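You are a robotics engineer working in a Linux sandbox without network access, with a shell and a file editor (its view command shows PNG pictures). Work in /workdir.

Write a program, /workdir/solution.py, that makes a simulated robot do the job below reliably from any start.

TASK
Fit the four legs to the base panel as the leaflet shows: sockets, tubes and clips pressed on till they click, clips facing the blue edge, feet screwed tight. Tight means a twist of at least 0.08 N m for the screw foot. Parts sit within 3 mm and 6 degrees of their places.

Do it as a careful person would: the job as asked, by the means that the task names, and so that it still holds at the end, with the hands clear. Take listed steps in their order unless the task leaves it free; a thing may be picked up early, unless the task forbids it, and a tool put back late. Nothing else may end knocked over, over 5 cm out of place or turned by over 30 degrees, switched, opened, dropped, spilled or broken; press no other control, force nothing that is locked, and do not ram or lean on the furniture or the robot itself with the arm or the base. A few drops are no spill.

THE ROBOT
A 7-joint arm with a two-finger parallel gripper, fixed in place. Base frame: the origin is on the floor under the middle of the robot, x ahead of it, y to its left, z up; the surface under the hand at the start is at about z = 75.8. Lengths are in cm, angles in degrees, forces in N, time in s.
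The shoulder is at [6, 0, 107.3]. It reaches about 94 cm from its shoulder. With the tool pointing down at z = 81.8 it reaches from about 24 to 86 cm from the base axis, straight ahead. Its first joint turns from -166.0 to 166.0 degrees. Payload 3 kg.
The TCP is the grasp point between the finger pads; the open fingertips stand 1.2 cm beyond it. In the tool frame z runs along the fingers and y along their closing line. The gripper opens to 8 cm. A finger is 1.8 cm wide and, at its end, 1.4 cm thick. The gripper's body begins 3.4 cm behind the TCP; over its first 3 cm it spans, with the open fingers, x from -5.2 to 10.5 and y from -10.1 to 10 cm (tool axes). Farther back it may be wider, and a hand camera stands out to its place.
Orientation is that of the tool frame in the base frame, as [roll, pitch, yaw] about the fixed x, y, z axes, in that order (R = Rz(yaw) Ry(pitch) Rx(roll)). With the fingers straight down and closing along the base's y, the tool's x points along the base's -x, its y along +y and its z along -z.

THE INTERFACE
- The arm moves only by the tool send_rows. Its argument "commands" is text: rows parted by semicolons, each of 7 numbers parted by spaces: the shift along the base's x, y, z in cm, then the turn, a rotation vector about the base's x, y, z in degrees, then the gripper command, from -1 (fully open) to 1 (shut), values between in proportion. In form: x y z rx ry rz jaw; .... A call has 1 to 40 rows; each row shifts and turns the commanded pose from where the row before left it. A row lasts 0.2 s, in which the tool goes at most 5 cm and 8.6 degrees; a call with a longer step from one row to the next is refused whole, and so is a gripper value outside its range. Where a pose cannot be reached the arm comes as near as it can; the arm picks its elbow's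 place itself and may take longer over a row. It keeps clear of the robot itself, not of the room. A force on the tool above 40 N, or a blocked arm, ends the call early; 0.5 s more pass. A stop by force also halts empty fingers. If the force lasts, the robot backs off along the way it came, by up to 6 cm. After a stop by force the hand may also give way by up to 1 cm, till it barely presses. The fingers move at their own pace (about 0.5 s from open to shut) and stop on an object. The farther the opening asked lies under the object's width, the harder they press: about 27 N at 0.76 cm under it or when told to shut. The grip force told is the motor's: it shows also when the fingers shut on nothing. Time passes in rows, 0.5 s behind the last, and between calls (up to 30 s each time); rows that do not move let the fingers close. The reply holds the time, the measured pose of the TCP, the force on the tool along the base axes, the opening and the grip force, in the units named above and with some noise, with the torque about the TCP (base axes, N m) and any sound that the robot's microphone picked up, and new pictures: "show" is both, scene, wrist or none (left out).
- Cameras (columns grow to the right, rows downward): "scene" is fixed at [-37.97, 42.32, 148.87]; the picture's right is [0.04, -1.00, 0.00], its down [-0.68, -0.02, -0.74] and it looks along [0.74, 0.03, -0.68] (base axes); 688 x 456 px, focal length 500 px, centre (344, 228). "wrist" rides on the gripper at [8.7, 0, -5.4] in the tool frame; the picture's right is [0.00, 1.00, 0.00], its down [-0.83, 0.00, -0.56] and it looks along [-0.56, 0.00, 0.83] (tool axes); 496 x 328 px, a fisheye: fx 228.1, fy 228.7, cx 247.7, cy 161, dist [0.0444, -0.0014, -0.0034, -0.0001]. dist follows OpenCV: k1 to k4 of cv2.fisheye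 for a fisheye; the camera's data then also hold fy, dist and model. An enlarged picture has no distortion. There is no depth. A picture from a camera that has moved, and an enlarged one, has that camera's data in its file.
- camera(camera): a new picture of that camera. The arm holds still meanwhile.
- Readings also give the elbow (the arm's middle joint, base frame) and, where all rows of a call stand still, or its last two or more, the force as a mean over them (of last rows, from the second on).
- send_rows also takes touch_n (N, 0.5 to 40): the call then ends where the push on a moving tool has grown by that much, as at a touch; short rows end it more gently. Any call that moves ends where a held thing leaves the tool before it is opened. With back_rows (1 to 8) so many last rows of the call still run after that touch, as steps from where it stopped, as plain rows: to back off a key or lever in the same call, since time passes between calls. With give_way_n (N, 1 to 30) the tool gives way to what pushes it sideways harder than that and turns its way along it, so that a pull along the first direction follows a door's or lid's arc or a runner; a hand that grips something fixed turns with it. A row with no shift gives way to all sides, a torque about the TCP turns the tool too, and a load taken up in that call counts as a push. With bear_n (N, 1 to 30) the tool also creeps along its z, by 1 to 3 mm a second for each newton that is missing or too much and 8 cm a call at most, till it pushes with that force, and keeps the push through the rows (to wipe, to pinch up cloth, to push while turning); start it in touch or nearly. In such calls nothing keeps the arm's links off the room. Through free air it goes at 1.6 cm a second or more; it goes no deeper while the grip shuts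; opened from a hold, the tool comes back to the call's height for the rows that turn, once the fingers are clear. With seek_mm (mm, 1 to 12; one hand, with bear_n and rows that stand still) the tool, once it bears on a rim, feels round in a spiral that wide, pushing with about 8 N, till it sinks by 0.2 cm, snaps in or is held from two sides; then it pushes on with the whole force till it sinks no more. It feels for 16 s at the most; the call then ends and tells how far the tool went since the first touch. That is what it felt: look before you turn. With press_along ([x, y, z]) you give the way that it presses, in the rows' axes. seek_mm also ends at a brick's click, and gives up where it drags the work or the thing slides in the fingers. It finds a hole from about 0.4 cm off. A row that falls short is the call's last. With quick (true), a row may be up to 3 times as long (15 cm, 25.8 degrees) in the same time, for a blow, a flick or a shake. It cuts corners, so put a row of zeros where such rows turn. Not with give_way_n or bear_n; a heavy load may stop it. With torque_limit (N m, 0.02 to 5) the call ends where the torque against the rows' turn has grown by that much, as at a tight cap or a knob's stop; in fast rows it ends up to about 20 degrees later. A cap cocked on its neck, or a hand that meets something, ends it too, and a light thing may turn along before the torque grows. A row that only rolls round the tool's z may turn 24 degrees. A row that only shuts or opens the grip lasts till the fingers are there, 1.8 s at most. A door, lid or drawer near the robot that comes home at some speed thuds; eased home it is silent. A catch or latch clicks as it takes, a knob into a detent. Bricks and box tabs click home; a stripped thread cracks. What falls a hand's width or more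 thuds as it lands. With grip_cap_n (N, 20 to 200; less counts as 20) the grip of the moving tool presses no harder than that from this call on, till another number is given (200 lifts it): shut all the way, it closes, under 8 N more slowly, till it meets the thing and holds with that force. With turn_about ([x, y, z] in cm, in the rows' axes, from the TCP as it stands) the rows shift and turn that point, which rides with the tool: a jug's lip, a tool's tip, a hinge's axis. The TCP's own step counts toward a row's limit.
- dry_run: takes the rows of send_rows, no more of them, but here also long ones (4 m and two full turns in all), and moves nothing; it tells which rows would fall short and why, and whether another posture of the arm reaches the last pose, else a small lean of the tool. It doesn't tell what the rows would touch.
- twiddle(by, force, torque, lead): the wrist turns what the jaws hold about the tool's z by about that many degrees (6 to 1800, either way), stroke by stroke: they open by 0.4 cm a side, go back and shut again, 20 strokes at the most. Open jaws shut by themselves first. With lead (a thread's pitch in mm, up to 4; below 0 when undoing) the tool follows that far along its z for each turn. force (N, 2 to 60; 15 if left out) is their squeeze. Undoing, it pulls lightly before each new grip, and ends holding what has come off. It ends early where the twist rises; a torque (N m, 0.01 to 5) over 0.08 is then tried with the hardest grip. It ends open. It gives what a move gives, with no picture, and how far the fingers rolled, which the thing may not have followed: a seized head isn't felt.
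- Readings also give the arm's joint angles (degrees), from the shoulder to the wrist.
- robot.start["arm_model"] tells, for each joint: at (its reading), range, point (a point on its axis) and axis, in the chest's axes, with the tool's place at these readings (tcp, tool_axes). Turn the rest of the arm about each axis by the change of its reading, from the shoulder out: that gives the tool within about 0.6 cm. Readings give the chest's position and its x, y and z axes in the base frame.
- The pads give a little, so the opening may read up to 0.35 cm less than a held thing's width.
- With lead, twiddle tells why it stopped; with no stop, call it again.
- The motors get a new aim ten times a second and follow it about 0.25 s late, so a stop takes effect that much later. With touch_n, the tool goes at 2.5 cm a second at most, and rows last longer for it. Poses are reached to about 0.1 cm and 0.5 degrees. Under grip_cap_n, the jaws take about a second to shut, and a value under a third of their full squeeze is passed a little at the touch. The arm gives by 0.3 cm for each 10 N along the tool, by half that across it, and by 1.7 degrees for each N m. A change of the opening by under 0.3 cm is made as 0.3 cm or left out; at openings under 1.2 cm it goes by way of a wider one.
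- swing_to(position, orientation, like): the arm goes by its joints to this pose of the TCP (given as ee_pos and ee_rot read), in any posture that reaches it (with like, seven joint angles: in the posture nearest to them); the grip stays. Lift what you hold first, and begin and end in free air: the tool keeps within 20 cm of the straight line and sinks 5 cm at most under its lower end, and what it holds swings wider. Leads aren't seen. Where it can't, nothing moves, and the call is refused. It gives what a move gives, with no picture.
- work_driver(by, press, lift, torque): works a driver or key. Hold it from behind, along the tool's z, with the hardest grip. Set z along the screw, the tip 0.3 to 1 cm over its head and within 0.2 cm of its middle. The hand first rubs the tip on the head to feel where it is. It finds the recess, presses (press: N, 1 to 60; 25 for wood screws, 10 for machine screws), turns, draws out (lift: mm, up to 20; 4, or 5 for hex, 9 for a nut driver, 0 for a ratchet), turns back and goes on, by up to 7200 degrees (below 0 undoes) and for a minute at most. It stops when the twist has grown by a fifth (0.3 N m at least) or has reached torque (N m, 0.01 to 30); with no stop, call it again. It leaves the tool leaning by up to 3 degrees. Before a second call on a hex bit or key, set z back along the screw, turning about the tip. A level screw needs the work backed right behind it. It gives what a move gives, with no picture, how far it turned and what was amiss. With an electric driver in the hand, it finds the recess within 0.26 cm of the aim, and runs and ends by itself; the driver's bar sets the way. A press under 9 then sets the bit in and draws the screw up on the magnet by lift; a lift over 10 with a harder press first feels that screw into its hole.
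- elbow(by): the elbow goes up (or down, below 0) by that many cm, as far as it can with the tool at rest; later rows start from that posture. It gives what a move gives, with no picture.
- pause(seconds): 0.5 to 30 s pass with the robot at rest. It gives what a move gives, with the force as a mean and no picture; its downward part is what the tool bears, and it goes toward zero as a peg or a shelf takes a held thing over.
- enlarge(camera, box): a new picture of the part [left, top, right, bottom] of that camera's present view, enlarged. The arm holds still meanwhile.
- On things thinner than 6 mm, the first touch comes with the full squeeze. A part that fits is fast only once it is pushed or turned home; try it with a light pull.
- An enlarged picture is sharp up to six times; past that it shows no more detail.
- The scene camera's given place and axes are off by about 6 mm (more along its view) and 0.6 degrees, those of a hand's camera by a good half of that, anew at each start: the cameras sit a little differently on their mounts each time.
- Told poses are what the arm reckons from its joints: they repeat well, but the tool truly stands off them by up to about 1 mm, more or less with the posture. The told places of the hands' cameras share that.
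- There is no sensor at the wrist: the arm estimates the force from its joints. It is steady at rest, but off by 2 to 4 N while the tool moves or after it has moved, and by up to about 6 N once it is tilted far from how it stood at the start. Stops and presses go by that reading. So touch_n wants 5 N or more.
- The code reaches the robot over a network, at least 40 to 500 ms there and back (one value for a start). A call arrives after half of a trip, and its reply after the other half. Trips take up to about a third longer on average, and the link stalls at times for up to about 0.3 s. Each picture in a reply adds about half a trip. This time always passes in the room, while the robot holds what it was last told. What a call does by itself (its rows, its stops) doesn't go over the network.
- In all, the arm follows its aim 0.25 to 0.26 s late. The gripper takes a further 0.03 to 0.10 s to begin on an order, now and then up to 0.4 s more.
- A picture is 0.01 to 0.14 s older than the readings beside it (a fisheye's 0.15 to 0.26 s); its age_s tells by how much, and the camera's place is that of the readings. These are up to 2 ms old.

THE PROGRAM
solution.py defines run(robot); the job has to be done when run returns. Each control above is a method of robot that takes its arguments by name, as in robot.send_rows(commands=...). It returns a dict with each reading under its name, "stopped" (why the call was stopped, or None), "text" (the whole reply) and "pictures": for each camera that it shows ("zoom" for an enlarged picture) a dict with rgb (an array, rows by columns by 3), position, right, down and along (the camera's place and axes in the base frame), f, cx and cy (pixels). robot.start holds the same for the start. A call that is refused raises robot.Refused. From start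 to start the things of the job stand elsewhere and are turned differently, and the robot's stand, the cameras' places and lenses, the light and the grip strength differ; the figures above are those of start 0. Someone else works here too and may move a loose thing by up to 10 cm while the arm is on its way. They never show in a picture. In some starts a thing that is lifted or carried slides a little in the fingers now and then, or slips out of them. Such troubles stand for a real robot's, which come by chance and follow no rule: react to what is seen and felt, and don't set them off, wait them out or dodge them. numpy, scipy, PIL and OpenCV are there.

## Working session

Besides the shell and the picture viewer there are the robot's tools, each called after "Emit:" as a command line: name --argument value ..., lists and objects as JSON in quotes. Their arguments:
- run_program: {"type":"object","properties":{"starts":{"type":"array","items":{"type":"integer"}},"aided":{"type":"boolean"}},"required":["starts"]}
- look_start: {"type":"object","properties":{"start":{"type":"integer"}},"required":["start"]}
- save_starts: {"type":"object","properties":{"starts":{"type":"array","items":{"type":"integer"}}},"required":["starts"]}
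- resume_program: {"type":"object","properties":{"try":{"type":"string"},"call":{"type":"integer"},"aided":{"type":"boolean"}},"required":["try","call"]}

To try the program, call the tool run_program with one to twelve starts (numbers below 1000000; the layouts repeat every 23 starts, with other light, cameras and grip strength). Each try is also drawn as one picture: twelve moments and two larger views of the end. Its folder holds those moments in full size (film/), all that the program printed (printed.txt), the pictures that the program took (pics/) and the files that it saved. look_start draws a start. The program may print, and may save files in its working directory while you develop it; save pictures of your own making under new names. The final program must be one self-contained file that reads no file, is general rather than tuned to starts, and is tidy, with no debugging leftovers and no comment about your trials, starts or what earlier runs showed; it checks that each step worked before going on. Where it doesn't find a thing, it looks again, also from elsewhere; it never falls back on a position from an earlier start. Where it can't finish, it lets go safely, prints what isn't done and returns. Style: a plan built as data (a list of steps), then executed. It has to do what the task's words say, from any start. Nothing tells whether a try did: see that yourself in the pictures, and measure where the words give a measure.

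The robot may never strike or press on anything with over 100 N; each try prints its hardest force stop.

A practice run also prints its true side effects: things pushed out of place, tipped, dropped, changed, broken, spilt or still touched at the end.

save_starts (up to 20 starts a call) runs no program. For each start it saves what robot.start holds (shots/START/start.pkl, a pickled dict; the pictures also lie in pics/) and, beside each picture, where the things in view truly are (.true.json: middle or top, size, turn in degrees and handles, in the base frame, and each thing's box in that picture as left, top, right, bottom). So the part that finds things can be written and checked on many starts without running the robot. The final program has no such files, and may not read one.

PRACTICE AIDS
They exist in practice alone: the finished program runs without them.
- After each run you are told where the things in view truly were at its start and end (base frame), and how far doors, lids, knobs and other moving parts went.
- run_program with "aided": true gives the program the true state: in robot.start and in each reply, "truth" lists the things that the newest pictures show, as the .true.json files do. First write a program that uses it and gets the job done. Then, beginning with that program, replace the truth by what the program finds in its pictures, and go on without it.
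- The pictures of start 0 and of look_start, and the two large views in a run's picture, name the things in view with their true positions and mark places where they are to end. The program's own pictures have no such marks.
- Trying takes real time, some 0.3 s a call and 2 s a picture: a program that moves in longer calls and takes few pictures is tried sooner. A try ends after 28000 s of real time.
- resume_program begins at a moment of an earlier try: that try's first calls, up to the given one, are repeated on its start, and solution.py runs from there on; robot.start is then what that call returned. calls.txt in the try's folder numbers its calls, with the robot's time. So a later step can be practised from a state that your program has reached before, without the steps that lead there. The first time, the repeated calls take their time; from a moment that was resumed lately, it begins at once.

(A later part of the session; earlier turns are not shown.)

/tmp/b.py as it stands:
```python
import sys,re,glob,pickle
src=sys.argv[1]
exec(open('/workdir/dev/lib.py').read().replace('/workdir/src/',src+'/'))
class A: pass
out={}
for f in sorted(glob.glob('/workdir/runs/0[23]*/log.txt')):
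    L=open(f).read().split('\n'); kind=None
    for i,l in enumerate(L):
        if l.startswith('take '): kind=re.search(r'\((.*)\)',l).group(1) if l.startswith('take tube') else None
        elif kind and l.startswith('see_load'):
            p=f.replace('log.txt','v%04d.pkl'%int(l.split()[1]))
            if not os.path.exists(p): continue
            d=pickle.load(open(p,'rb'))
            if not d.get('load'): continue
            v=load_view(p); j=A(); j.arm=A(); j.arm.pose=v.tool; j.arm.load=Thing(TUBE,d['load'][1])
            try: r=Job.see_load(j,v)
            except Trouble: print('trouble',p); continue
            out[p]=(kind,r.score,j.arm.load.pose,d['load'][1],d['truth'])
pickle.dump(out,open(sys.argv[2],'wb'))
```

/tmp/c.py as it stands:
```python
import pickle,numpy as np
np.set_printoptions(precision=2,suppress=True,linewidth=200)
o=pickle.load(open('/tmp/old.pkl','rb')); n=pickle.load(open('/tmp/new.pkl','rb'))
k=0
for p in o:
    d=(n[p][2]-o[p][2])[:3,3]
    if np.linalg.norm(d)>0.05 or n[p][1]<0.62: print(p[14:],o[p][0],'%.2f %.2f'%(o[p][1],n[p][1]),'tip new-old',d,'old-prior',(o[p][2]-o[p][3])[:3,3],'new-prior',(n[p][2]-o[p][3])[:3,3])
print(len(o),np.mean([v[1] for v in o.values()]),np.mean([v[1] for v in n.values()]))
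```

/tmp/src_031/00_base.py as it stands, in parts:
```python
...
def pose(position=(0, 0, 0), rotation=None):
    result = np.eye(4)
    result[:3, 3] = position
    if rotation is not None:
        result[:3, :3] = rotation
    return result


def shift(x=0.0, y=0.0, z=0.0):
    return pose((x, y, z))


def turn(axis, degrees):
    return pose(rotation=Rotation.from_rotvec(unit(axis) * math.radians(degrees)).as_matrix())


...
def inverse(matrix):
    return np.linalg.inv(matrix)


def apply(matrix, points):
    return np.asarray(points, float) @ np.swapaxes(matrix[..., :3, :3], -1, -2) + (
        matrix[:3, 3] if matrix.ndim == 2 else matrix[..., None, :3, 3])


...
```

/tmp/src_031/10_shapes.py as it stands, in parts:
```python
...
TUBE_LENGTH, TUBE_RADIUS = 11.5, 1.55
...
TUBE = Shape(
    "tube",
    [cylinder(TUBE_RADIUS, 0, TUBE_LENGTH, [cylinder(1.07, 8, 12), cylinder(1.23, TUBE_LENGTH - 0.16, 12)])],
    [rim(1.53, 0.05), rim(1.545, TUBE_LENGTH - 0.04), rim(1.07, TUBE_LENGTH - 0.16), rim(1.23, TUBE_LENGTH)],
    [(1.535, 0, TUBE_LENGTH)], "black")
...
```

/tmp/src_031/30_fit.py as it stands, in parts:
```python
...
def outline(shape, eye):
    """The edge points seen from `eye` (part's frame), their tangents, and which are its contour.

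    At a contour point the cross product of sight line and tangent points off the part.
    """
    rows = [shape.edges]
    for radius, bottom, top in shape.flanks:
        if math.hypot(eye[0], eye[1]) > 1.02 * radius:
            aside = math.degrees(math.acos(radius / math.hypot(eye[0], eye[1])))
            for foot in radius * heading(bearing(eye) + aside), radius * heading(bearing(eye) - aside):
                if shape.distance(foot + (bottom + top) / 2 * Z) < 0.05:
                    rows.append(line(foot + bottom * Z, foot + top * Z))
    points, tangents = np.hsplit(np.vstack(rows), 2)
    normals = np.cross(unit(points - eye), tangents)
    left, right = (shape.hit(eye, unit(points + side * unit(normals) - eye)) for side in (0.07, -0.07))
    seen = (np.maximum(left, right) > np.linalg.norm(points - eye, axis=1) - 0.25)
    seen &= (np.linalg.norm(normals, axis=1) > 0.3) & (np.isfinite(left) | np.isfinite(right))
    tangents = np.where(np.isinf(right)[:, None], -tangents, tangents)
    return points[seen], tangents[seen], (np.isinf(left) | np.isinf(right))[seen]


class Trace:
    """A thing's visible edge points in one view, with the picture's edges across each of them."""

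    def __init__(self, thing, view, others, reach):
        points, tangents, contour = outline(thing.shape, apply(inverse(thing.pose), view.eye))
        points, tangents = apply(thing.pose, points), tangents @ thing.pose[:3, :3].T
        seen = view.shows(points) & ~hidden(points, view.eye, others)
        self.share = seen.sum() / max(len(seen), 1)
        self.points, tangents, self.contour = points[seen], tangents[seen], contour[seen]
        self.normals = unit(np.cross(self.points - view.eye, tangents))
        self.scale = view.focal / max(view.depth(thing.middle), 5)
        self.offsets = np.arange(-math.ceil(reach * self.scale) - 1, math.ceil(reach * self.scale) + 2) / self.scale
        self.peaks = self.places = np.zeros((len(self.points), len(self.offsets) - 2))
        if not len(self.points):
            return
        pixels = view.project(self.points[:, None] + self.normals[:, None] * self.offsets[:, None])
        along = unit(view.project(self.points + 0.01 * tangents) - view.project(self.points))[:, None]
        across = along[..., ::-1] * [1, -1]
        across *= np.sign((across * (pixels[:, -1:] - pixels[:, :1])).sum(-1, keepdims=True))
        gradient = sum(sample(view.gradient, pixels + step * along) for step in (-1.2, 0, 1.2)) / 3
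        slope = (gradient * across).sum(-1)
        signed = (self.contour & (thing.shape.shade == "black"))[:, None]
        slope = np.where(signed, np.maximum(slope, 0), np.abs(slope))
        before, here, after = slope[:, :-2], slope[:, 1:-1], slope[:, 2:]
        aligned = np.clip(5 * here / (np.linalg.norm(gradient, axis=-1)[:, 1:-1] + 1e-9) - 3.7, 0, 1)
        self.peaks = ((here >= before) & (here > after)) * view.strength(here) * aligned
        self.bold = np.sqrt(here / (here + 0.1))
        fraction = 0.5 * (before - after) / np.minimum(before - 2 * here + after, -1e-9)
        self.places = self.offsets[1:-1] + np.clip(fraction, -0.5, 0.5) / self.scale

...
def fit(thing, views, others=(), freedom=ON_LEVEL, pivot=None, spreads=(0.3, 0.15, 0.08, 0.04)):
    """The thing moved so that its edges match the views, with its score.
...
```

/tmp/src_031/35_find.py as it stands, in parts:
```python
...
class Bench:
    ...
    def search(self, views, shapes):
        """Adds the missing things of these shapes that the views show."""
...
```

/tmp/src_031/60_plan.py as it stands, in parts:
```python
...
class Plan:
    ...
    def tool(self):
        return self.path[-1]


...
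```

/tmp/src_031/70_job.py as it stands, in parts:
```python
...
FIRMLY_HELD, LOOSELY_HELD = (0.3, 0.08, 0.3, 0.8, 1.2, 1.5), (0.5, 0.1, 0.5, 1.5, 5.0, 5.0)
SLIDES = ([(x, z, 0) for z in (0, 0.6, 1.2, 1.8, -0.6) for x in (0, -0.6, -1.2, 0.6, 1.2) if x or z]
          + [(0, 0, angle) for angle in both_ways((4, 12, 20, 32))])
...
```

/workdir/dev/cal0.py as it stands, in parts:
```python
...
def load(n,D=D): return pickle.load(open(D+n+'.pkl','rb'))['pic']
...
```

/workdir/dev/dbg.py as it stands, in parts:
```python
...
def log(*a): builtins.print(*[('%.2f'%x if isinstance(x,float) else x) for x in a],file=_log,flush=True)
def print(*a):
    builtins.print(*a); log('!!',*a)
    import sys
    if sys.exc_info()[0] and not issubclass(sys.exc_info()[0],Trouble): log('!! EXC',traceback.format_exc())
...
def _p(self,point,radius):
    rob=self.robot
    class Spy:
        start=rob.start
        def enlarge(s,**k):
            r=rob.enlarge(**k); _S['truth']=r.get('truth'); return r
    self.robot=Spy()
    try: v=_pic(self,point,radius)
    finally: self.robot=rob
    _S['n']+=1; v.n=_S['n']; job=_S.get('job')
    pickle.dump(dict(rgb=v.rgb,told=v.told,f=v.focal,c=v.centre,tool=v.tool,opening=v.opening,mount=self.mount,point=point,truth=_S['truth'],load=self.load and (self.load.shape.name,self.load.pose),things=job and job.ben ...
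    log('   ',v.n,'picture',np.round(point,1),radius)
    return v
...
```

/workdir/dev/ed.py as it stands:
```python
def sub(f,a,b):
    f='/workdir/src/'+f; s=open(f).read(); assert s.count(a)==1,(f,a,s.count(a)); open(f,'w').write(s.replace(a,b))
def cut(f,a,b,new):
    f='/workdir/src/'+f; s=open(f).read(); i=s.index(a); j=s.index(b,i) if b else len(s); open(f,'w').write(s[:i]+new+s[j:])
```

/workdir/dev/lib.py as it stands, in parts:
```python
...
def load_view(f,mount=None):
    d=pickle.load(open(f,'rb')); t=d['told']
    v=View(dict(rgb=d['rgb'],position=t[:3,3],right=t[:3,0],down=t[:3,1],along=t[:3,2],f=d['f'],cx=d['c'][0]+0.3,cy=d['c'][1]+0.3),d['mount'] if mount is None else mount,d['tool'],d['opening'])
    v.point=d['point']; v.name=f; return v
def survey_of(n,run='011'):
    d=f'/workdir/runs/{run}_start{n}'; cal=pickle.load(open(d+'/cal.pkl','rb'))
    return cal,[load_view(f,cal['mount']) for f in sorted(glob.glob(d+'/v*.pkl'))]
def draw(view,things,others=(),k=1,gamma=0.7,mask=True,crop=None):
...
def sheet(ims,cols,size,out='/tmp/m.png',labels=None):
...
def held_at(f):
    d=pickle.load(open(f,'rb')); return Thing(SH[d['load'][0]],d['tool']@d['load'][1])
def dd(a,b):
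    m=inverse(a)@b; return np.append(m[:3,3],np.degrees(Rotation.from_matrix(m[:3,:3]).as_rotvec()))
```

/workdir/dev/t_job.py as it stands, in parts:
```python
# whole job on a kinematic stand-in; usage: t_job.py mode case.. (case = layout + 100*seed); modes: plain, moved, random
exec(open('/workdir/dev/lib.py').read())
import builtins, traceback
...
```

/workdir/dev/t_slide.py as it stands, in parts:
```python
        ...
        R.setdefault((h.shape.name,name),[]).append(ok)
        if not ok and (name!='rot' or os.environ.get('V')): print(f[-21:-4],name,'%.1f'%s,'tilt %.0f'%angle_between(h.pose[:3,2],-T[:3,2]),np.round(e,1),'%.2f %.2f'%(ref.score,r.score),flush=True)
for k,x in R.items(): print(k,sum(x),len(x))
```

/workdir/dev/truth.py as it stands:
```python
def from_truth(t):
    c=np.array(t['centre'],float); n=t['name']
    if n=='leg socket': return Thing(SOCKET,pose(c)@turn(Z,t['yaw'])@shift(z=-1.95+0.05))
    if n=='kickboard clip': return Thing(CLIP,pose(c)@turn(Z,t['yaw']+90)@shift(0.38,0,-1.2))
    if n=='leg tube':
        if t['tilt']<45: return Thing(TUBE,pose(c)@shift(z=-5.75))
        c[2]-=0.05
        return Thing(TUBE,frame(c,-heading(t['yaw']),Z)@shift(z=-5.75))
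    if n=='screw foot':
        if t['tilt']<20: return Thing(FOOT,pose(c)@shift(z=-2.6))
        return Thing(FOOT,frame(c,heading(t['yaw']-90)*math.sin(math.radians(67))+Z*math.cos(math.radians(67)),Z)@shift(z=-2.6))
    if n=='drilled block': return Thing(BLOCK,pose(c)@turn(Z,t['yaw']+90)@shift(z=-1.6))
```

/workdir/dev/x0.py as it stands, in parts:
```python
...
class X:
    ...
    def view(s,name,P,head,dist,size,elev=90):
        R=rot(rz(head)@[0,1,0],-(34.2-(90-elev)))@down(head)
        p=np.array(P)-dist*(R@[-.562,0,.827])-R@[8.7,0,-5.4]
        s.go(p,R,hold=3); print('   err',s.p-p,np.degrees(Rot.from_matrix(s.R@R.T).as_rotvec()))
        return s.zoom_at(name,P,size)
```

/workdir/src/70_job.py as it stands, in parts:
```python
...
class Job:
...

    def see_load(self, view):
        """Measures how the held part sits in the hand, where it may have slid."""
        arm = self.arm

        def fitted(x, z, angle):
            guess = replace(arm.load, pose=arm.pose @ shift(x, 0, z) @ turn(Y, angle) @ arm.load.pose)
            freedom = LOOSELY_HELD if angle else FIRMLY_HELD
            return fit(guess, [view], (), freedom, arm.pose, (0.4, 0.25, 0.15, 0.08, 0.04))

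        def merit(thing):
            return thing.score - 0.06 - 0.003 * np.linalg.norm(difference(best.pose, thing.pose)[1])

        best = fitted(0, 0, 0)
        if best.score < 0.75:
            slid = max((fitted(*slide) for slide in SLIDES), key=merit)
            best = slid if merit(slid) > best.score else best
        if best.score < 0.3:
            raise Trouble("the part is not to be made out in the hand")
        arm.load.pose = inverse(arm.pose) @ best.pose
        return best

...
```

```bash
cd /workdir; python - <<'E'
exec(open('/workdir/dev/ed.py').read())
sub('30_fit.py',"seen &= (np.linalg.norm(normals, axis=1) > 0.3) & (np.isfinite(left) | np.isfinite(right))",
"""seen &= np.linalg.norm(normals, axis=1) > np.where(np.arange(len(points)) < len(shape.edges), 0.3, 0.1)
    seen &= np.isfinite(left) | np.isfinite(right)""")
sub('30_fit.py',"""        signed = (self.contour & (thing.shape.shade == "black"))[:, None]
        slope = np.where(signed, np.maximum(slope, 0), np.abs(slope))""",
"""        dark = self.contour & (thing.shape.shade == "black") & ~gleams(thing, self.points, view.eye)
        slope = np.where(dark[:, None], np.maximum(slope, 0), np.abs(slope))""")
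sub('30_fit.py','''class Trace:''','''def gleams(thing, points, eye):
    """Which points lie on a tube's flank where it is seen at a glancing angle, and so mirrors its surroundings."""
    along = np.abs((points - eye) @ thing.pose[:3, 2])
    near_end = abs((thing.middle - eye) @ thing.pose[:3, 2]) - TUBE_LENGTH / 2
    return (thing.shape is TUBE) & (along > near_end + 0.5) & (along > 0.87 * np.linalg.norm(points - eye, axis=1))


class Trace:''')
E
OMP_NUM_THREADS=1 python /tmp/b.py /workdir/src /tmp/new.pkl; sed -i 's/ or n\[p\]\[1\]<0.62//' /tmp/c.py; python /tmp/c.py
```

```text
021_start25/v0306.pkl 7.0, 90, 0 0.64 0.78 tip new-old [0.01 0.12 0.01] old-prior [-0.06 -0.13 -0.11] new-prior [-0.06 -0.01 -0.1 ]
021_start26/v0195.pkl 9.2, 90, 0 0.70 0.73 tip new-old [ 0.04  0.01 -0.33] old-prior [ 0.01 -0.06  0.25] new-prior [ 0.06 -0.05 -0.09]
021_start26/v0236.pkl 8.2, 90, 0 0.76 0.79 tip new-old [ 0.02 -0.03 -0.18] old-prior [0.01 0.11 0.14] new-prior [ 0.03  0.08 -0.05]
021_start26/v0275.pkl 9.2, 90, 0 0.68 0.72 tip new-old [ 0.02 -0.01 -0.09] old-prior [0.08 0.02 0.02] new-prior [ 0.09  0.02 -0.07]
021_start29/v0180.pkl 4.0, 78, 0 0.64 0.81 tip new-old [ 0.03 -0.01  0.19] old-prior [-0.05 -0.02 -0.28] new-prior [-0.01 -0.03 -0.1 ]
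021_start29/v0219.pkl 9.2, 90, 0 0.72 0.77 tip new-old [ 0.02  0.01 -0.18] old-prior [0.04 0.02 0.06] new-prior [ 0.06  0.03 -0.12]
021_start29/v0276.pkl 8.2, 90, 0 0.66 0.73 tip new-old [ 0.01 -0.04 -0.09] old-prior [0.02 0.02 0.07] new-prior [ 0.04 -0.02 -0.02]
021_start31/v0187.pkl 9.2, 90, 0 0.72 0.77 tip new-old [ 0.01  0.04 -0.09] old-prior [ 0.09 -0.01  0.04] new-prior [ 0.1   0.02 -0.05]
021_start31/v0232.pkl 7.0, 90, 0 0.74 0.77 tip new-old [ 0.04  0.03 -0.33] old-prior [-0.06  0.02  0.18] new-prior [-0.02  0.05 -0.16]
021_start31/v0272.pkl 9.2, 90, 0 0.57 0.64 tip new-old [ 0.05 -0.11 -0.24] old-prior [-0.04  0.17 -0.03] new-prior [ 0.01  0.06 -0.27]
021_start32/v0187.pkl 9.2, 90, 0 0.59 0.62 tip new-old [ 0.05  0.07 -0.22] old-prior [-0.12 -0.13 -0.  ] new-prior [-0.07 -0.06 -0.22]
021_start32/v0228.pkl 5.5, 90, 0 0.70 0.72 tip new-old [ 0.02 -0.05 -0.31] old-prior [0.12 0.03 0.23] new-prior [ 0.14 -0.02 -0.08]
021_start32/v0353.pkl 7.0, 90, 0 0.67 0.70 tip new-old [ 0.01  0.03 -0.06] old-prior [ 0.09 -0.05 -0.06] new-prior [ 0.1  -0.02 -0.12]
021_start33/v0265.pkl 4.0, 78, 0 0.63 0.78 tip new-old [0.04 0.02 0.18] old-prior [-0.05 -0.04 -0.23] new-prior [-0.01 -0.03 -0.05]
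021_start33/v0307.pkl 10.2, 90, 0 0.66 0.73 tip new-old [ 0.03 -0.02 -0.1 ] old-prior [-0.23  0.05  0.01] new-prior [-0.21  0.02 -0.09]
021_start33/v0401.pkl 10.2, 78, 0 0.55 0.69 tip new-old [ 0.03 -0.02  0.19] old-prior [-0.32  0.12 -0.29] new-prior [-0.29  0.1  -0.1 ]
021_start33/v0446.pkl 10.2, 78, 0 0.58 0.70 tip new-old [-0.71 -0.08 -3.76] old-prior [-0.1   0.    0.02] new-prior [-0.81 -0.08 -3.74]
021_start33/v0495.pkl 8.2, 90, 0 0.67 0.70 tip new-old [ 0.01  0.07 -0.03] old-prior [ 0.06  0.11 -0.13] new-prior [ 0.06  0.18 -0.16]
021_start42/v0186.pkl 10.2, 90, 0 0.62 0.66 tip new-old [ 0.   -0.01 -0.07] old-prior [ 0.09 -0.12 -0.07] new-prior [ 0.1  -0.13 -0.14]
021_start42/v0238.pkl 9.2, 90, 0 0.68 0.73 tip new-old [ 0.01  0.06 -0.12] old-prior [ 0.09 -0.06 -0.08] new-prior [ 0.1  0.  -0.2]
021_start42/v0300.pkl 2.5, 90, 0.6 0.69 0.74 tip new-old [ 0.1  -0.05 -0.08] old-prior [0.04 0.02 0.04] new-prior [ 0.14 -0.02 -0.04]
021_start42/v0321.pkl 9.2, 90, 0 0.68 0.73 tip new-old [ 0.02  0.06 -0.14] old-prior [-0.01 -0.14 -0.04] new-prior [ 0.01 -0.08 -0.18]
022_start35/v0261.pkl 9.2, 90, 0 0.71 0.71 tip new-old [ 0.01  0.03 -0.06] old-prior [ 0.   -0.   -0.06] new-prior [ 0.02  0.03 -0.12]
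022_start35/v0383.pkl 1.3, -102, 0.6 0.54 0.70 tip new-old [ 0.08  0.   -0.07] old-prior [ 0.03  0.   -0.02] new-prior [ 0.11  0.01 -0.09]
022_start37/v0236.pkl 7.0, 90, 0 0.70 0.74 tip new-old [ 0.01  0.05 -0.11] old-prior [ 0.03 -0.03  0.07] new-prior [ 0.04  0.02 -0.04]
022_start37/v0274.pkl 9.2, 90, 0 0.69 0.75 tip new-old [ 0.02  0.04 -0.16] old-prior [0.02 0.04 0.03] new-prior [ 0.04  0.08 -0.13]
022_start37/v0330.pkl 9.2, 90, 0 0.70 0.74 tip new-old [ 0.01 -0.03 -0.07] old-prior [ 0.    0.04 -0.03] new-prior [ 0.01  0.01 -0.1 ]
022_start38/v0251.pkl 9.2, 45, 0 0.57 0.69 tip new-old [-0.05 -0.13 -0.05] old-prior [0.25 0.11 0.11] new-prior [ 0.2  -0.02  0.06]
022_start38/v0289.pkl 5.5, 90, 0 0.68 0.77 tip new-old [-0.01  0.1   0.2 ] old-prior [ 0.02 -0.09 -0.3 ] new-prior [ 0.01  0.   -0.1 ]
022_start38/v0396.pkl 9.2, 90, 0 0.58 0.70 tip new-old [0.01 0.01 0.06] old-prior [-0.01  0.01 -0.13] new-prior [ 0.    0.02 -0.07]
022_start39/v0248.pkl 7.0, 90, 0 0.68 0.77 tip new-old [ 0.    0.07 -0.02] old-prior [ 0.1  -0.09  0.01] new-prior [ 0.1  -0.03 -0.02]
022_start39/v0371.pkl 9.2, 90, 0 0.62 0.71 tip new-old [ 0.04 -0.03 -0.28] old-prior [0.04 0.11 0.1 ] new-prior [ 0.08  0.08 -0.18]
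022_start39/v0421.pkl 8.2, 90, 0 0.73 0.78 tip new-old [ 0.02  0.05 -0.18] old-prior [ 0.02 -0.09  0.02] new-prior [ 0.05 -0.04 -0.16]
022_start40/v0354.pkl 7.0, 90, 0 0.65 0.75 tip new-old [ 0.01  0.03 -0.13] old-prior [ 0.06 -0.04  0.09] new-prior [ 0.07 -0.01 -0.05]
022_start40/v0387.pkl 4.0, 78, 0 0.51 0.66 tip new-old [0.05 0.04 0.25] old-prior [-0.03 -0.01 -0.21] new-prior [0.02 0.03 0.03]
022_start41/v0205.pkl 8.2, 90, 0 0.72 0.75 tip new-old [ 0.05 -0.01 -0.35] old-prior [-0.03  0.04  0.15] new-prior [ 0.02  0.03 -0.21]
022_start41/v0277.pkl 10.2, 90, 0 0.60 0.66 tip new-old [ 0.01 -0.02 -0.06] old-prior [ 0.12  0.11 -0.05] new-prior [ 0.13  0.08 -0.11]
022_start41/v0360.pkl 9.2, 90, 0 0.60 0.67 tip new-old [ 0.01  0.02 -0.06] old-prior [ 0.03 -0.06 -0.07] new-prior [ 0.04 -0.05 -0.12]
022_start50/v0236.pkl 9.2, 90, 0 0.63 0.69 tip new-old [ 0.05  0.02 -0.3 ] old-prior [ 0.07 -0.04  0.11] new-prior [ 0.12 -0.02 -0.19]
022_start50/v0274.pkl 8.2, 90, 0 0.70 0.75 tip new-old [ 0.02 -0.03 -0.2 ] old-prior [0.05 0.09 0.09] new-prior [ 0.07  0.06 -0.11]
022_start50/v0314.pkl 9.2, 90, 0 0.61 0.66 tip new-old [ 0.02 -0.05 -0.09] old-prior [ 0.01  0.01 -0.13] new-prior [ 0.03 -0.04 -0.22]
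022_start50/v0368.pkl 9.2, 90, 0 0.68 0.72 tip new-old [ 0.01  0.01 -0.06] old-prior [ 0.05  0.02 -0.09] new-prior [ 0.06  0.04 -0.15]
025_start37/v0058.pkl 4.0, 78, 0 0.63 0.75 tip new-old [ 0.04 -0.12  0.15] old-prior [-0.05  0.01 -0.2 ] new-prior [-0.01 -0.11 -0.05]
026_start46/v0323.pkl 4.0, 78, 0 0.68 0.81 tip new-old [0.01 0.15 0.04] old-prior [ 0.06 -0.09 -0.21] new-prior [ 0.08  0.06 -0.17]
026_start46/v0368.pkl 9.2, 90, 0 0.72 0.73 tip new-old [ 0.03 -0.01 -0.23] old-prior [0.05 0.01 0.06] new-prior [ 0.08 -0.   -0.17]
026_start46/v0413.pkl 9.2, 90, 0 0.67 0.71 tip new-old [ 0.02 -0.03 -0.08] old-prior [-0.64  0.01 -0.05] new-prior [-0.63 -0.01 -0.12]
026_start46/v0467.pkl 8.2, 90, 0 0.70 0.77 tip new-old [ 0.01  0.06 -0.13] old-prior [ 0.02 -0.16  0.07] new-prior [ 0.03 -0.1  -0.05]
026_start47/v0292.pkl 4.0, 78, 0 0.65 0.79 tip new-old [0.01 0.16 0.01] old-prior [-0.01 -0.14 -0.11] new-prior [ 0.    0.02 -0.1 ]
026_start47/v0329.pkl 9.2, 90, 0 0.64 0.69 tip new-old [ 0.01 -0.01 -0.05] old-prior [ 0.13  0.01 -0.1 ] new-prior [ 0.14 -0.   -0.14]
026_start48/v0433.pkl 4.0, 78, 0 0.64 0.79 tip new-old [0.02 0.17 0.07] old-prior [ 0.03 -0.08 -0.11] new-prior [ 0.05  0.09 -0.04]
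026_start48/v0447.pkl 4.0, 78, 0 0.63 0.77 tip new-old [0.   0.19 0.03] old-prior [ 0.01 -0.06 -0.05] new-prior [ 0.02  0.13 -0.02]
026_start48/v0483.pkl 7.0, 90, 0 0.66 0.71 tip new-old [ 0.02 -0.06 -0.17] old-prior [-0.03  0.    0.08] new-prior [-0.01 -0.06 -0.09]
026_start48/v0520.pkl 7.0, 90, 0 0.71 0.74 tip new-old [ 0.03  0.04 -0.27] old-prior [ 0.1  -0.    0.19] new-prior [ 0.13  0.04 -0.08]
026_start49/v0212.pkl 9.2, 90, 0 0.64 0.71 tip new-old [ 0.03  0.02 -0.26] old-prior [ 0.07 -0.04  0.14] new-prior [ 0.11 -0.02 -0.12]
026_start49/v0373.pkl 9.2, 90, 0 0.69 0.75 tip new-old [ 0.01  0.03 -0.11] old-prior [-0.01 -0.11 -0.01] new-prior [-0.   -0.08 -0.11]
026_start49/v0427.pkl 9.2, 90, 0 0.61 0.67 tip new-old [ 0.01  0.   -0.08] old-prior [0.02 0.03 0.08] new-prior [ 0.03  0.03 -0.01]
026_start52/v0228.pkl 9.2, 90, 0 0.59 0.69 tip new-old [ 0.03  0.03 -0.19] old-prior [ 0.05 -0.08  0.01] new-prior [ 0.08 -0.05 -0.18]
026_start52/v0266.pkl 9.2, 90, 0 0.67 0.76 tip new-old [ 0.02  0.05 -0.13] old-prior [ 0.06 -0.03 -0.05] new-prior [ 0.08  0.02 -0.18]
026_start52/v0309.pkl 9.2, 90, 0 0.55 0.64 tip new-old [ 0.01 -0.02 -0.08] old-prior [ 0.12  0.01 -0.04] new-prior [ 0.13 -0.01 -0.12]
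026_start52/v0345.pkl 9.2, 90, 0 0.63 0.71 tip new-old [ 0.   -0.   -0.05] old-prior [ 0.11 -0.09 -0.03] new-prior [ 0.11 -0.09 -0.08]
026_start53/v0296.pkl 9.2, 90, 0 0.62 0.72 tip new-old [ 0.07  0.1  -0.28] old-prior [-0.14 -0.02 -0.  ] new-prior [-0.07  0.08 -0.29]
026_start53/v0332.pkl 7.0, 90, 0 0.71 0.79 tip new-old [ 0.    0.01 -0.1 ] old-prior [ 0.02 -0.08  0.13] new-prior [ 0.03 -0.06  0.03]
026_start53/v0368.pkl 7.0, 90, 0 0.63 0.74 tip new-old [ 0.04 -0.09 -0.2 ] old-prior [-0.07  0.11  0.06] new-prior [-0.04  0.01 -0.13]
031_start20/v0363.pkl 7.0, 90, 0 0.75 0.76 tip new-old [ 0.01  0.04 -0.11] old-prior [-0.01  0.01 -0.03] new-prior [-0.    0.05 -0.14]
031_start20/v0402.pkl 5.5, 78, 0 0.68 0.80 tip new-old [ 0.04 -0.07  0.26] old-prior [-0.    0.12 -0.28] new-prior [ 0.04  0.05 -0.01]
031_start20/v0439.pkl 5.5, 78, 0 0.54 0.70 tip new-old [0.03 0.03 0.13] old-prior [-0.03  0.01 -0.29] new-prior [ 0.01  0.04 -0.16]
031_start20/v0473.pkl 8.2, 90, 0 0.67 0.70 tip new-old [ 0.01  0.01 -0.07] old-prior [0.04 0.06 0.05] new-prior [ 0.05  0.06 -0.03]
031_start21/v0232.pkl 4.0, 78, 0 0.68 0.81 tip new-old [ 0.01  0.16 -0.01] old-prior [ 0.07 -0.14 -0.14] new-prior [ 0.08  0.02 -0.15]
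031_start21/v0271.pkl 9.2, 90, 0 0.66 0.71 tip new-old [ 0.02 -0.01 -0.09] old-prior [0.02 0.06 0.12] new-prior [0.04 0.05 0.04]
031_start22/v0192.pkl 9.2, 90, 0 0.60 0.69 tip new-old [ 0.01  0.07 -0.15] old-prior [-0.15 -0.05  0.06] new-prior [-0.14  0.02 -0.09]
031_start22/v0236.pkl 9.2, 90, 0 0.65 0.73 tip new-old [ 0.02  0.04 -0.14] old-prior [ 0.01 -0.04  0.03] new-prior [ 0.03 -0.   -0.12]
031_start22/v0304.pkl 9.2, 90, 0 0.58 0.69 tip new-old [ 0.01 -0.01 -0.09] old-prior [ 0.05 -0.03 -0.02] new-prior [ 0.06 -0.04 -0.11]
031_start24/v0199.pkl 9.2, 90, 0 0.68 0.71 tip new-old [ 0.01 -0.03 -0.1 ] old-prior [-0.02  0.02 -0.11] new-prior [-0.01 -0.01 -0.2 ]
031_start54/v0191.pkl 9.2, 90, 0 0.71 0.75 tip new-old [ 0.01  0.05 -0.09] old-prior [ 0.02 -0.07 -0.04] new-prior [ 0.03 -0.03 -0.13]
031_start54/v0272.pkl 9.2, 90, 0 0.55 0.65 tip new-old [ 0.03 -0.08 -0.14] old-prior [ 0.11  0.01 -0.12] new-prior [ 0.14 -0.07 -0.26]
031_start54/v0309.pkl 7.0, 90, 0 0.63 0.70 tip new-old [ 0.    0.06 -0.06] old-prior [-0.05 -0.02 -0.01] new-prior [-0.04  0.05 -0.07]
031_start55/v0177.pkl 4.0, 78, 0 0.65 0.80 tip new-old [0.02 0.04 0.12] old-prior [ 0.03 -0.07 -0.2 ] new-prior [ 0.05 -0.03 -0.08]
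031_start55/v0218.pkl 5.5, 78, 0 0.65 0.80 tip new-old [ 0.05 -0.12  0.3 ] old-prior [-0.12  0.12 -0.3 ] new-prior [-0.08  0.   -0.  ]
031_start56/v0184.pkl 4.0, 78, 0 0.66 0.82 tip new-old [0.02 0.02 0.11] old-prior [ 0.04 -0.02 -0.12] new-prior [ 0.05  0.   -0.02]
031_start56/v0226.pkl 10.2, 90, 0 0.66 0.71 tip new-old [ 0.02 -0.03 -0.15] old-prior [0.1  0.06 0.05] new-prior [ 0.11  0.03 -0.11]
031_start56/v0261.pkl 10.2, 78, 0 0.66 0.61 tip new-old [-0.05 -0.    0.06] old-prior [ 0.09  0.07 -0.18] new-prior [ 0.04  0.07 -0.13]
031_start56/v0301.pkl 10.2, 78, 0 0.65 0.58 tip new-old [-0.02 -0.2   0.12] old-prior [ 0.12  0.09 -0.03] new-prior [ 0.11 -0.1   0.09]
129 0.6621153499960728 0.723885233196485
```

```bash
cd /workdir; cat > /tmp/a.py <<'E'
exec(open('/workdir/dev/lib.py').read())
ims=[];lab=[]
for f in ('031_start56/v0261','021_start33/v0401','021_start33/v0446'):
    f='/workdir/runs/'+f+'.pkl'; v=load_view(f); h=held_at(f); L=inverse(v.tool)@h.pose
    res=[]
    for a in (0,-2,2,-4,4,-6,6,-8,8,-12,12,-20,20,-32,32):
        g=replace(h,pose=v.tool@turn(Y,a)@L)
        r=fit(g,[v],(),LOOSELY_HELD if a else FIRMLY_HELD,v.tool,(0.4,0.25,0.15,0.08,0.04))
        print(f[-17:],a,'%.2f'%r.score,dd(v.tool,r.pose@inverse(h.pose)@v.tool).round(2)); res.append((r.score,a,r))
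    best=max(res,key=lambda x:x[0])[2]
    low=apply(h.pose,(0,0,6))
    ims+=[draw(v,[res[0][2]],k=3,crop=(low,5),gamma=0.5,mask=False),draw(v,[best],k=3,crop=(low,5),gamma=0.5,mask=False)]; lab+=[f[-17:],'best']
sheet([ims[i] for i in (0,2,4,1,3,5)],3,450,labels=[lab[i] for i in (0,2,4,1,3,5)])
E
python /tmp/a.py
```

```text
start56/v0261.pkl 0 0.61 [ 0.05 -0.01 -0.07 -0.02 -0.29 -0.4 ]
start56/v0261.pkl -2 0.60 [ 0.09 -0.02 -0.11  0.   -0.67  0.16]
start56/v0261.pkl 2 0.61 [ 0.06 -0.01 -0.08 -0.   -0.3  -0.4 ]
start56/v0261.pkl -4 0.59 [ 0.13 -0.04 -0.16  0.04 -2.09  1.04]
start56/v0261.pkl 4 0.65 [ 0.01 -0.01  0.04  0.    4.    0.05]
start56/v0261.pkl -6 0.59 [ 0.12 -0.04 -0.16  0.06 -2.17  1.03]
start56/v0261.pkl 6 0.65 [ 0.01 -0.01  0.04  0.    4.    0.05]
start56/v0261.pkl -8 0.59 [ 0.13 -0.04 -0.16  0.07 -2.16  1.02]
start56/v0261.pkl 8 0.66 [ 0.02 -0.01  0.03  0.    4.02  0.04]
start56/v0261.pkl -12 0.51 [-0.17 -0.02  0.06  0.3  -7.71  2.9 ]
start56/v0261.pkl 12 0.65 [-0.07 -0.01  0.23  0.   10.69  0.02]
start56/v0261.pkl -20 0.48 [-0.2  -0.02  0.07  0.36 -9.81  2.25]
start56/v0261.pkl 20 0.61 [-0.08  0.    0.38  0.04 17.6  -0.37]
start56/v0261.pkl -32 0.37 [  0.13   0.06  -0.6   -0.87 -28.52  -4.02]
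start56/v0261.pkl 32 0.63 [ 0.11 -0.02  0.51 -0.11 29.05  0.73]
start33/v0401.pkl 0 0.69 [-0.27  0.   -0.01 -0.03 -0.52 -0.55]
start33/v0401.pkl -2 0.63 [-0.28  0.01 -0.04 -0.05 -2.8  -1.61]
start33/v0401.pkl 2 0.61 [-0.32  0.    0.01 -0.01 -1.67 -0.78]
start33/v0401.pkl -4 0.63 [-0.28  0.01 -0.04 -0.08 -2.84 -1.6 ]
start33/v0401.pkl 4 0.69 [-0.29  0.    0.01  0.   -0.58 -0.55]
start33/v0401.pkl -6 0.63 [-0.28  0.01 -0.04 -0.09 -2.82 -1.6 ]
start33/v0401.pkl 6 0.68 [-0.27  0.   -0.01  0.01 -0.53 -0.57]
start33/v0401.pkl -8 0.63 [-0.28  0.02 -0.04 -0.11 -2.86 -1.53]
start33/v0401.pkl 8 0.41 [-0.46 -0.    0.26  0.01  5.78 -0.21]
start33/v0401.pkl -12 0.55 [-0.13  0.06 -0.23 -0.24 -8.06 -2.8 ]
start33/v0401.pkl 12 0.45 [-0.5  -0.04  0.39 -0.1  10.31  1.92]
start33/v0401.pkl -20 0.55 [-0.12  0.06 -0.24 -0.43 -8.38 -2.82]
start33/v0401.pkl 20 0.56 [-0.52  0.    0.52  0.04 16.2  -0.31]
start33/v0401.pkl -32 0.28 [ -0.22  -0.02  -0.37   0.23 -27.63   1.02]
start33/v0401.pkl 32 0.49 [-0.21  0.    0.71  0.1  34.05 -0.58]
start33/v0446.pkl 0 0.58 [-0.07  0.01  0.08 -0.   -0.37  0.04]
start33/v0446.pkl -2 0.58 [-0.05  0.01  0.05  0.   -3.12  0.15]
start33/v0446.pkl 2 0.54 [-0.05  0.01  0.05 -0.01 -3.5   0.27]
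start33/v0446.pkl -4 0.48 [-0.04  0.01  0.04 -0.02 -5.08 -0.04]
start33/v0446.pkl 4 0.59 [-0.09  0.01  0.09 -0.02 -0.2   0.09]
start33/v0446.pkl -6 0.44 [  0.08   0.01  -0.09   0.03 -11.73   0.49]
start33/v0446.pkl 6 0.59 [-0.11  0.01  0.13 -0.02  3.34 -0.2 ]
start33/v0446.pkl -8 0.52 [ 0.06 -0.02 -0.05  0.5  -9.73  4.6 ]
start33/v0446.pkl 8 0.59 [-0.1   0.02  0.15 -0.02  6.87 -0.3 ]
start33/v0446.pkl -12 0.70 [  0.39   0.01  -0.32   0.06 -19.12   0.45]
start33/v0446.pkl 12 0.58 [-0.04  0.02  0.15 -0.01 13.73 -0.64]
start33/v0446.pkl -20 0.70 [  0.4    0.01  -0.33   0.08 -19.06   0.43]
start33/v0446.pkl 20 0.57 [-0.02  0.02  0.15 -0.12 15.45 -0.11]
start33/v0446.pkl -32 0.70 [  0.39   0.01  -0.33   0.12 -19.09   0.42]
start33/v0446.pkl 32 0.48 [ 0.37  0.   -0.    0.25 28.49 -1.81]
```

View /tmp/m.png

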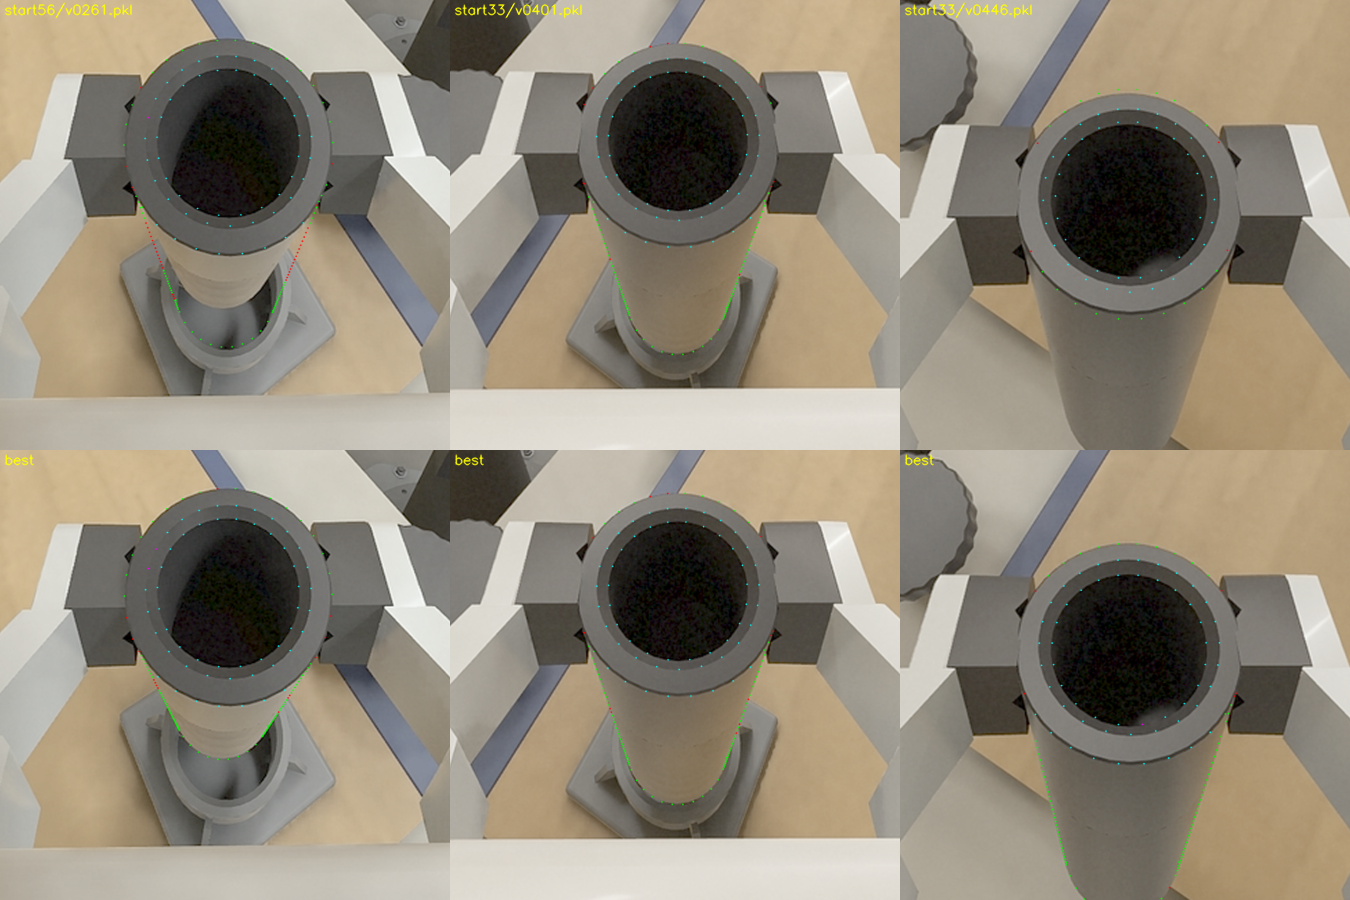

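```bash
cd /workdir; cat > /tmp/b2.py <<'E'
import sys,re,glob,pickle
exec(open('/workdir/dev/lib.py').read())
SL=SLIDES+[(0,0,8),(0,0,-8)]
out=[]
for f in sorted(glob.glob('/workdir/runs/0[23]*/log.txt'))[int(sys.argv[1])::2]:
    L=open(f).read().split('\n'); kind=None
    for i,l in enumerate(L):
        if l.startswith('take '): kind=l.split()[1]+' '+re.search(r'\((.*)\)',l).group(1)
        elif kind and l.startswith('see_load'):
            p=f.replace('log.txt','v%04d.pkl'%int(l.split()[1]))
            if not os.path.exists(p): continue
            d=pickle.load(open(p,'rb'))
            if not d.get('load'): continue
            v=load_view(p); h=held_at(p); Lp=d['load'][1]
            def fitted(x,z,a): return fit(replace(h,pose=v.tool@shift(x,0,z)@turn(Y,a)@Lp),[v],(),LOOSELY_HELD if a else FIRMLY_HELD,v.tool,(0.4,0.25,0.15,0.08,0.04))
            b=fitted(0,0,0)
            if b.score>0.75 and h.shape is not TUBE: continue
            alt=[fitted(*s) for s in SL]
            far=[t for t in alt if np.linalg.norm(apply(t.pose,t.shape.skin)-apply(b.pose,t.shape.skin),axis=1).max()>0.35]
            if far:
                t=max(far,key=lambda t:t.score)
                if t.score>b.score-0.015: print(p[14:],kind,'%.2f %.2f'%(b.score,t.score),dd(v.tool,t.pose@inverse(b.pose)@v.tool).round(1),flush=True)
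E
(OMP_NUM_THREADS=1 python /tmp/b2.py 0 > /tmp/o0 &  OMP_NUM_THREADS=1 python /tmp/b2.py 1 >/tmp/o1; wait); sort /tmp/o0 /tmp/o1
```

```text
021_start25/v0459.pkl foot 0, 0 0.42 0.44 [-0.1 -0.  -0.1 -0.  -7.7  0.1]
021_start25/v0498.pkl foot 0, 0 0.60 0.59 [ 0.2 -0.  -0.2 -0.3  2.3 -0. ]
021_start25/v0538.pkl foot 15, 0 0.57 0.58 [ 0.1 -0.  -0.1 -0.   2.8 -0.5]
021_start26/v0497.pkl foot 0, 0 0.44 0.46 [-0.  -0.  -0.  -0.1 -4.3  0.6]
021_start26/v0532.pkl foot 0, 0 0.61 0.61 [ 0.1  0.  -0.1  0.1  2.7 -0. ]
021_start26/v0567.pkl foot 0, 0 0.58 0.59 [ 0.1 -0.  -0.1  0.   2.4 -0.2]
021_start29/v0451.pkl foot 0, 0 0.59 0.58 [ 0.2  0.  -0.2  0.3  1.4  0. ]
021_start29/v0489.pkl foot 0, 0 0.66 0.64 [-0.2 -0.   0.2 -0.1 -2.2  0. ]
021_start29/v0524.pkl foot -15, 0 0.48 0.47 [-0.4 -0.   0.3 -0.1 -2.2  0.3]
021_start29/v0566.pkl foot 15, 0 0.58 0.60 [ 0.1  0.  -0.1 -0.1  2.7 -0.5]
021_start31/v0272.pkl tube 9.2, 90, 0 0.64 0.64 [-0.1  0.   0.1  0.   1.  -0.4]
021_start31/v0444.pkl foot 0, 0 0.38 0.41 [-0.  -0.  -0.1  0.1 -4.6  0.2]
021_start31/v0482.pkl foot 0, 0 0.48 0.48 [-0.1  0.   0.1 -0.3 -2.6  0.3]
021_start31/v0520.pkl foot 0, 0 0.47 0.49 [ 0.2  0.  -0.2  0.1  2.2 -0.3]
021_start31/v0558.pkl foot -25, 0 0.49 0.54 [-0.7 -0.   0.7 -0.2  3.2  0.4]
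021_start33/v0415.pkl tube 10.2, 78, 0 0.61 0.71 [  0.4  -0.   -0.3  -0.  -16.5  -0.1]
021_start33/v0446.pkl tube 10.2, 78, 0 0.58 0.70 [  0.5  -0.   -0.4   0.1 -18.7   0.4]
021_start33/v0466.pkl tube 10.2, 78, 0 0.54 0.71 [  0.8  -0.   -0.4   0.1 -23.1   0.4]
021_start33/v0740.pkl foot 0, 0 0.48 0.51 [ 0.1 -0.  -0.1 -0.3  2.5 -0.3]
021_start42/v0509.pkl foot 0, 0 0.60 0.59 [ 0.1 -0.  -0.1 -0.2  2.3 -0.1]
021_start42/v0550.pkl foot 15, 0 0.60 0.61 [ 0.1  0.  -0.1  0.1  3.   0.3]
022_start38/v0322.pkl tube 8.2, -90, 0.6 0.76 0.76 [ 0.3  0.  -0.1  0.  -0.5 -0. ]
022_start38/v0376.pkl tube 1.3, 115, 0.6 0.81 0.81 [ 0.3  0.  -0.1  0.  -1.2 -0. ]
022_start39/v0663.pkl foot 55, 0.6 0.74 0.73 [-0.  -0.  -0.   0.   6.7  0.3]
022_start39/v0691.pkl foot -15, 0 0.25 0.51 [-0.4  0.  -0.9  0.8  2.1 -0.8]
022_start39/v0764.pkl foot 67, 0 0.73 0.73 [-0.   0.   0.   0.  12.3 -1.1]
022_start40/v0293.pkl tube 9.2, 55, 0 0.64 0.64 [-0.2 -0.  -0.3  0.2 -9.9  0.9]
022_start40/v0611.pkl clip 90, 50, 1.0 0.63 0.62 [-0.  -0.   0.1 -0.1  7.2  0.1]
022_start40/v0960.pkl clip 270, 50, 0.7 0.67 0.68 [ 0.   0.   0.  -0.2  6.2 -0.7]
022_start41/v0341.pkl tube 1.3, 90, 0.6 0.77 0.78 [-0.3 -0.   0.1  0.   0.9  0.1]
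022_start41/v0360.pkl tube 9.2, 90, 0 0.67 0.65 [-0.6  0.1  0.3  0.1 -6.1  1.7]
022_start41/v0628.pkl foot 0, 0 0.23 0.69 [  0.4  -0.   -0.3   1.1 -38.2   2.5]
022_start41/v0747.pkl foot 0, 0 0.63 0.75 [-0.2  0.   0.1  0.4 -2.3  0.7]
022_start50/v0583.pkl foot 0, 0 0.61 0.61 [ 0.1 -0.  -0.2 -0.2  2.5  0.2]
026_start46/v0690.pkl foot 0, 0 0.47 0.57 [-0.8  0.   0.7  0.2 30.1 -1.2]
026_start46/v0724.pkl foot 15, 0 0.65 0.69 [ 0.1  0.  -0.1 -0.   3.2  0. ]
026_start46/v0782.pkl foot 55, 0 0.72 0.74 [ 0.   0.  -0.1  0.   6.4  0. ]
026_start46/v0826.pkl foot 'stem', -150 0.60 0.59 [ 0.4 -0.  -0.2 -0.3 -4.8 -1. ]
026_start46/v0883.pkl foot -35, 0 0.55 0.54 [-0.3 -0.   0.3 -0.   1.5  0.2]
026_start47/v0252.pkl tube 9.2, 55, 0 0.54 0.55 [-0.2 -0.  -0.3  0.1 -9.8  0.6]
026_start47/v0616.pkl foot 0, 0 0.44 0.44 [ 0.2  0.  -0.2  0.2  1.1  0. ]
026_start47/v0688.pkl foot 15, 0 0.60 0.59 [ 0.2 -0.  -0.2 -0.1  3.5 -0.7]
026_start47/v0768.pkl foot -15, 0 0.34 0.34 [-0.4  0.   0.3  0.1 -1.8 -0.1]
026_start48/v0386.pkl tube 9.2, 55, 0 0.66 0.66 [-0.1 -0.  -0.1  0.1 -3.5  0.8]
026_start51/v0160.pkl socket 'collar', 90 0.49 0.69 [-0.2  0.   1.   0.2 30.6  1.8]
026_start52/v0590.pkl foot 0, 0 0.57 0.60 [ 0.1 -0.  -0.1 -0.1  2.7 -0.3]
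026_start52/v0693.pkl foot 0, 0 0.53 0.53 [ 0.3  0.1 -0.2  0.4  3.3 -0. ]
026_start53/v0838.pkl foot -15, 0 0.47 0.49 [-0.4  0.   0.3 -0.5 -2.2  0.5]
031_start20/v0831.pkl foot 0, 0 0.38 0.62 [-0.4  0.   0.3 -2.6 -5.9 -3.4]
031_start21/v0394.pkl clip 270, 42, 1.4 0.64 0.64 [  0.5  -0.   -0.2  -0.3 -15.   -0.8]
031_start21/v0452.pkl foot 0, 0 0.60 0.60 [ 0.3 -0.  -0.2 -0.4  1.4 -0. ]
031_start21/v0529.pkl foot 45, 0 0.72 0.74 [  0.1  -0.    0.1   0.1 -20.6   0.4]
031_start22/v0285.pkl tube 1.3, 90, 0.6 0.70 0.71 [-0.4 -0.   0.1 -0.   1.1  0. ]
031_start22/v0521.pkl foot 0, 0 0.59 0.59 [ 0.3 -0.  -0.2 -0.1  1.5  0. ]
031_start22/v0637.pkl foot 25, 0 0.65 0.64 [ 0.1 -0.  -0.1 -0.1  3.9 -1.1]
031_start24/v0546.pkl foot 15, 0 0.66 0.67 [ 0.1  0.  -0.1 -0.   3.3 -0.2]
031_start54/v0528.pkl foot 0, 0 0.52 0.53 [ 0.2 -0.  -0.1  0.1  2.   0.3]
031_start54/v0566.pkl foot -25, 0 0.50 0.50 [-0.7  0.1  0.7 -0.2  2.7 -0.3]
031_start55/v0465.pkl foot 0, 0 0.39 0.40 [ 0.2  0.  -0.2  0.3 -3.4  0.4]
031_start55/v0539.pkl foot 15, 0 0.61 0.62 [ 0.2 -0.  -0.2 -0.2  4.2 -0.9]
031_start56/v0261.pkl tube 10.2, 78, 0 0.61 0.66 [-0.  -0.   0.1  0.   4.3  0.4]
031_start56/v0275.pkl tube 10.2, 78, 0 0.59 0.64 [ 0.1 -0.   0.6 -0.6 29.4  2.1]
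031_start56/v0301.pkl tube 10.2, 78, 0 0.58 0.65 [-0.1  0.   0.2 -0.   6.6 -0.8]
```

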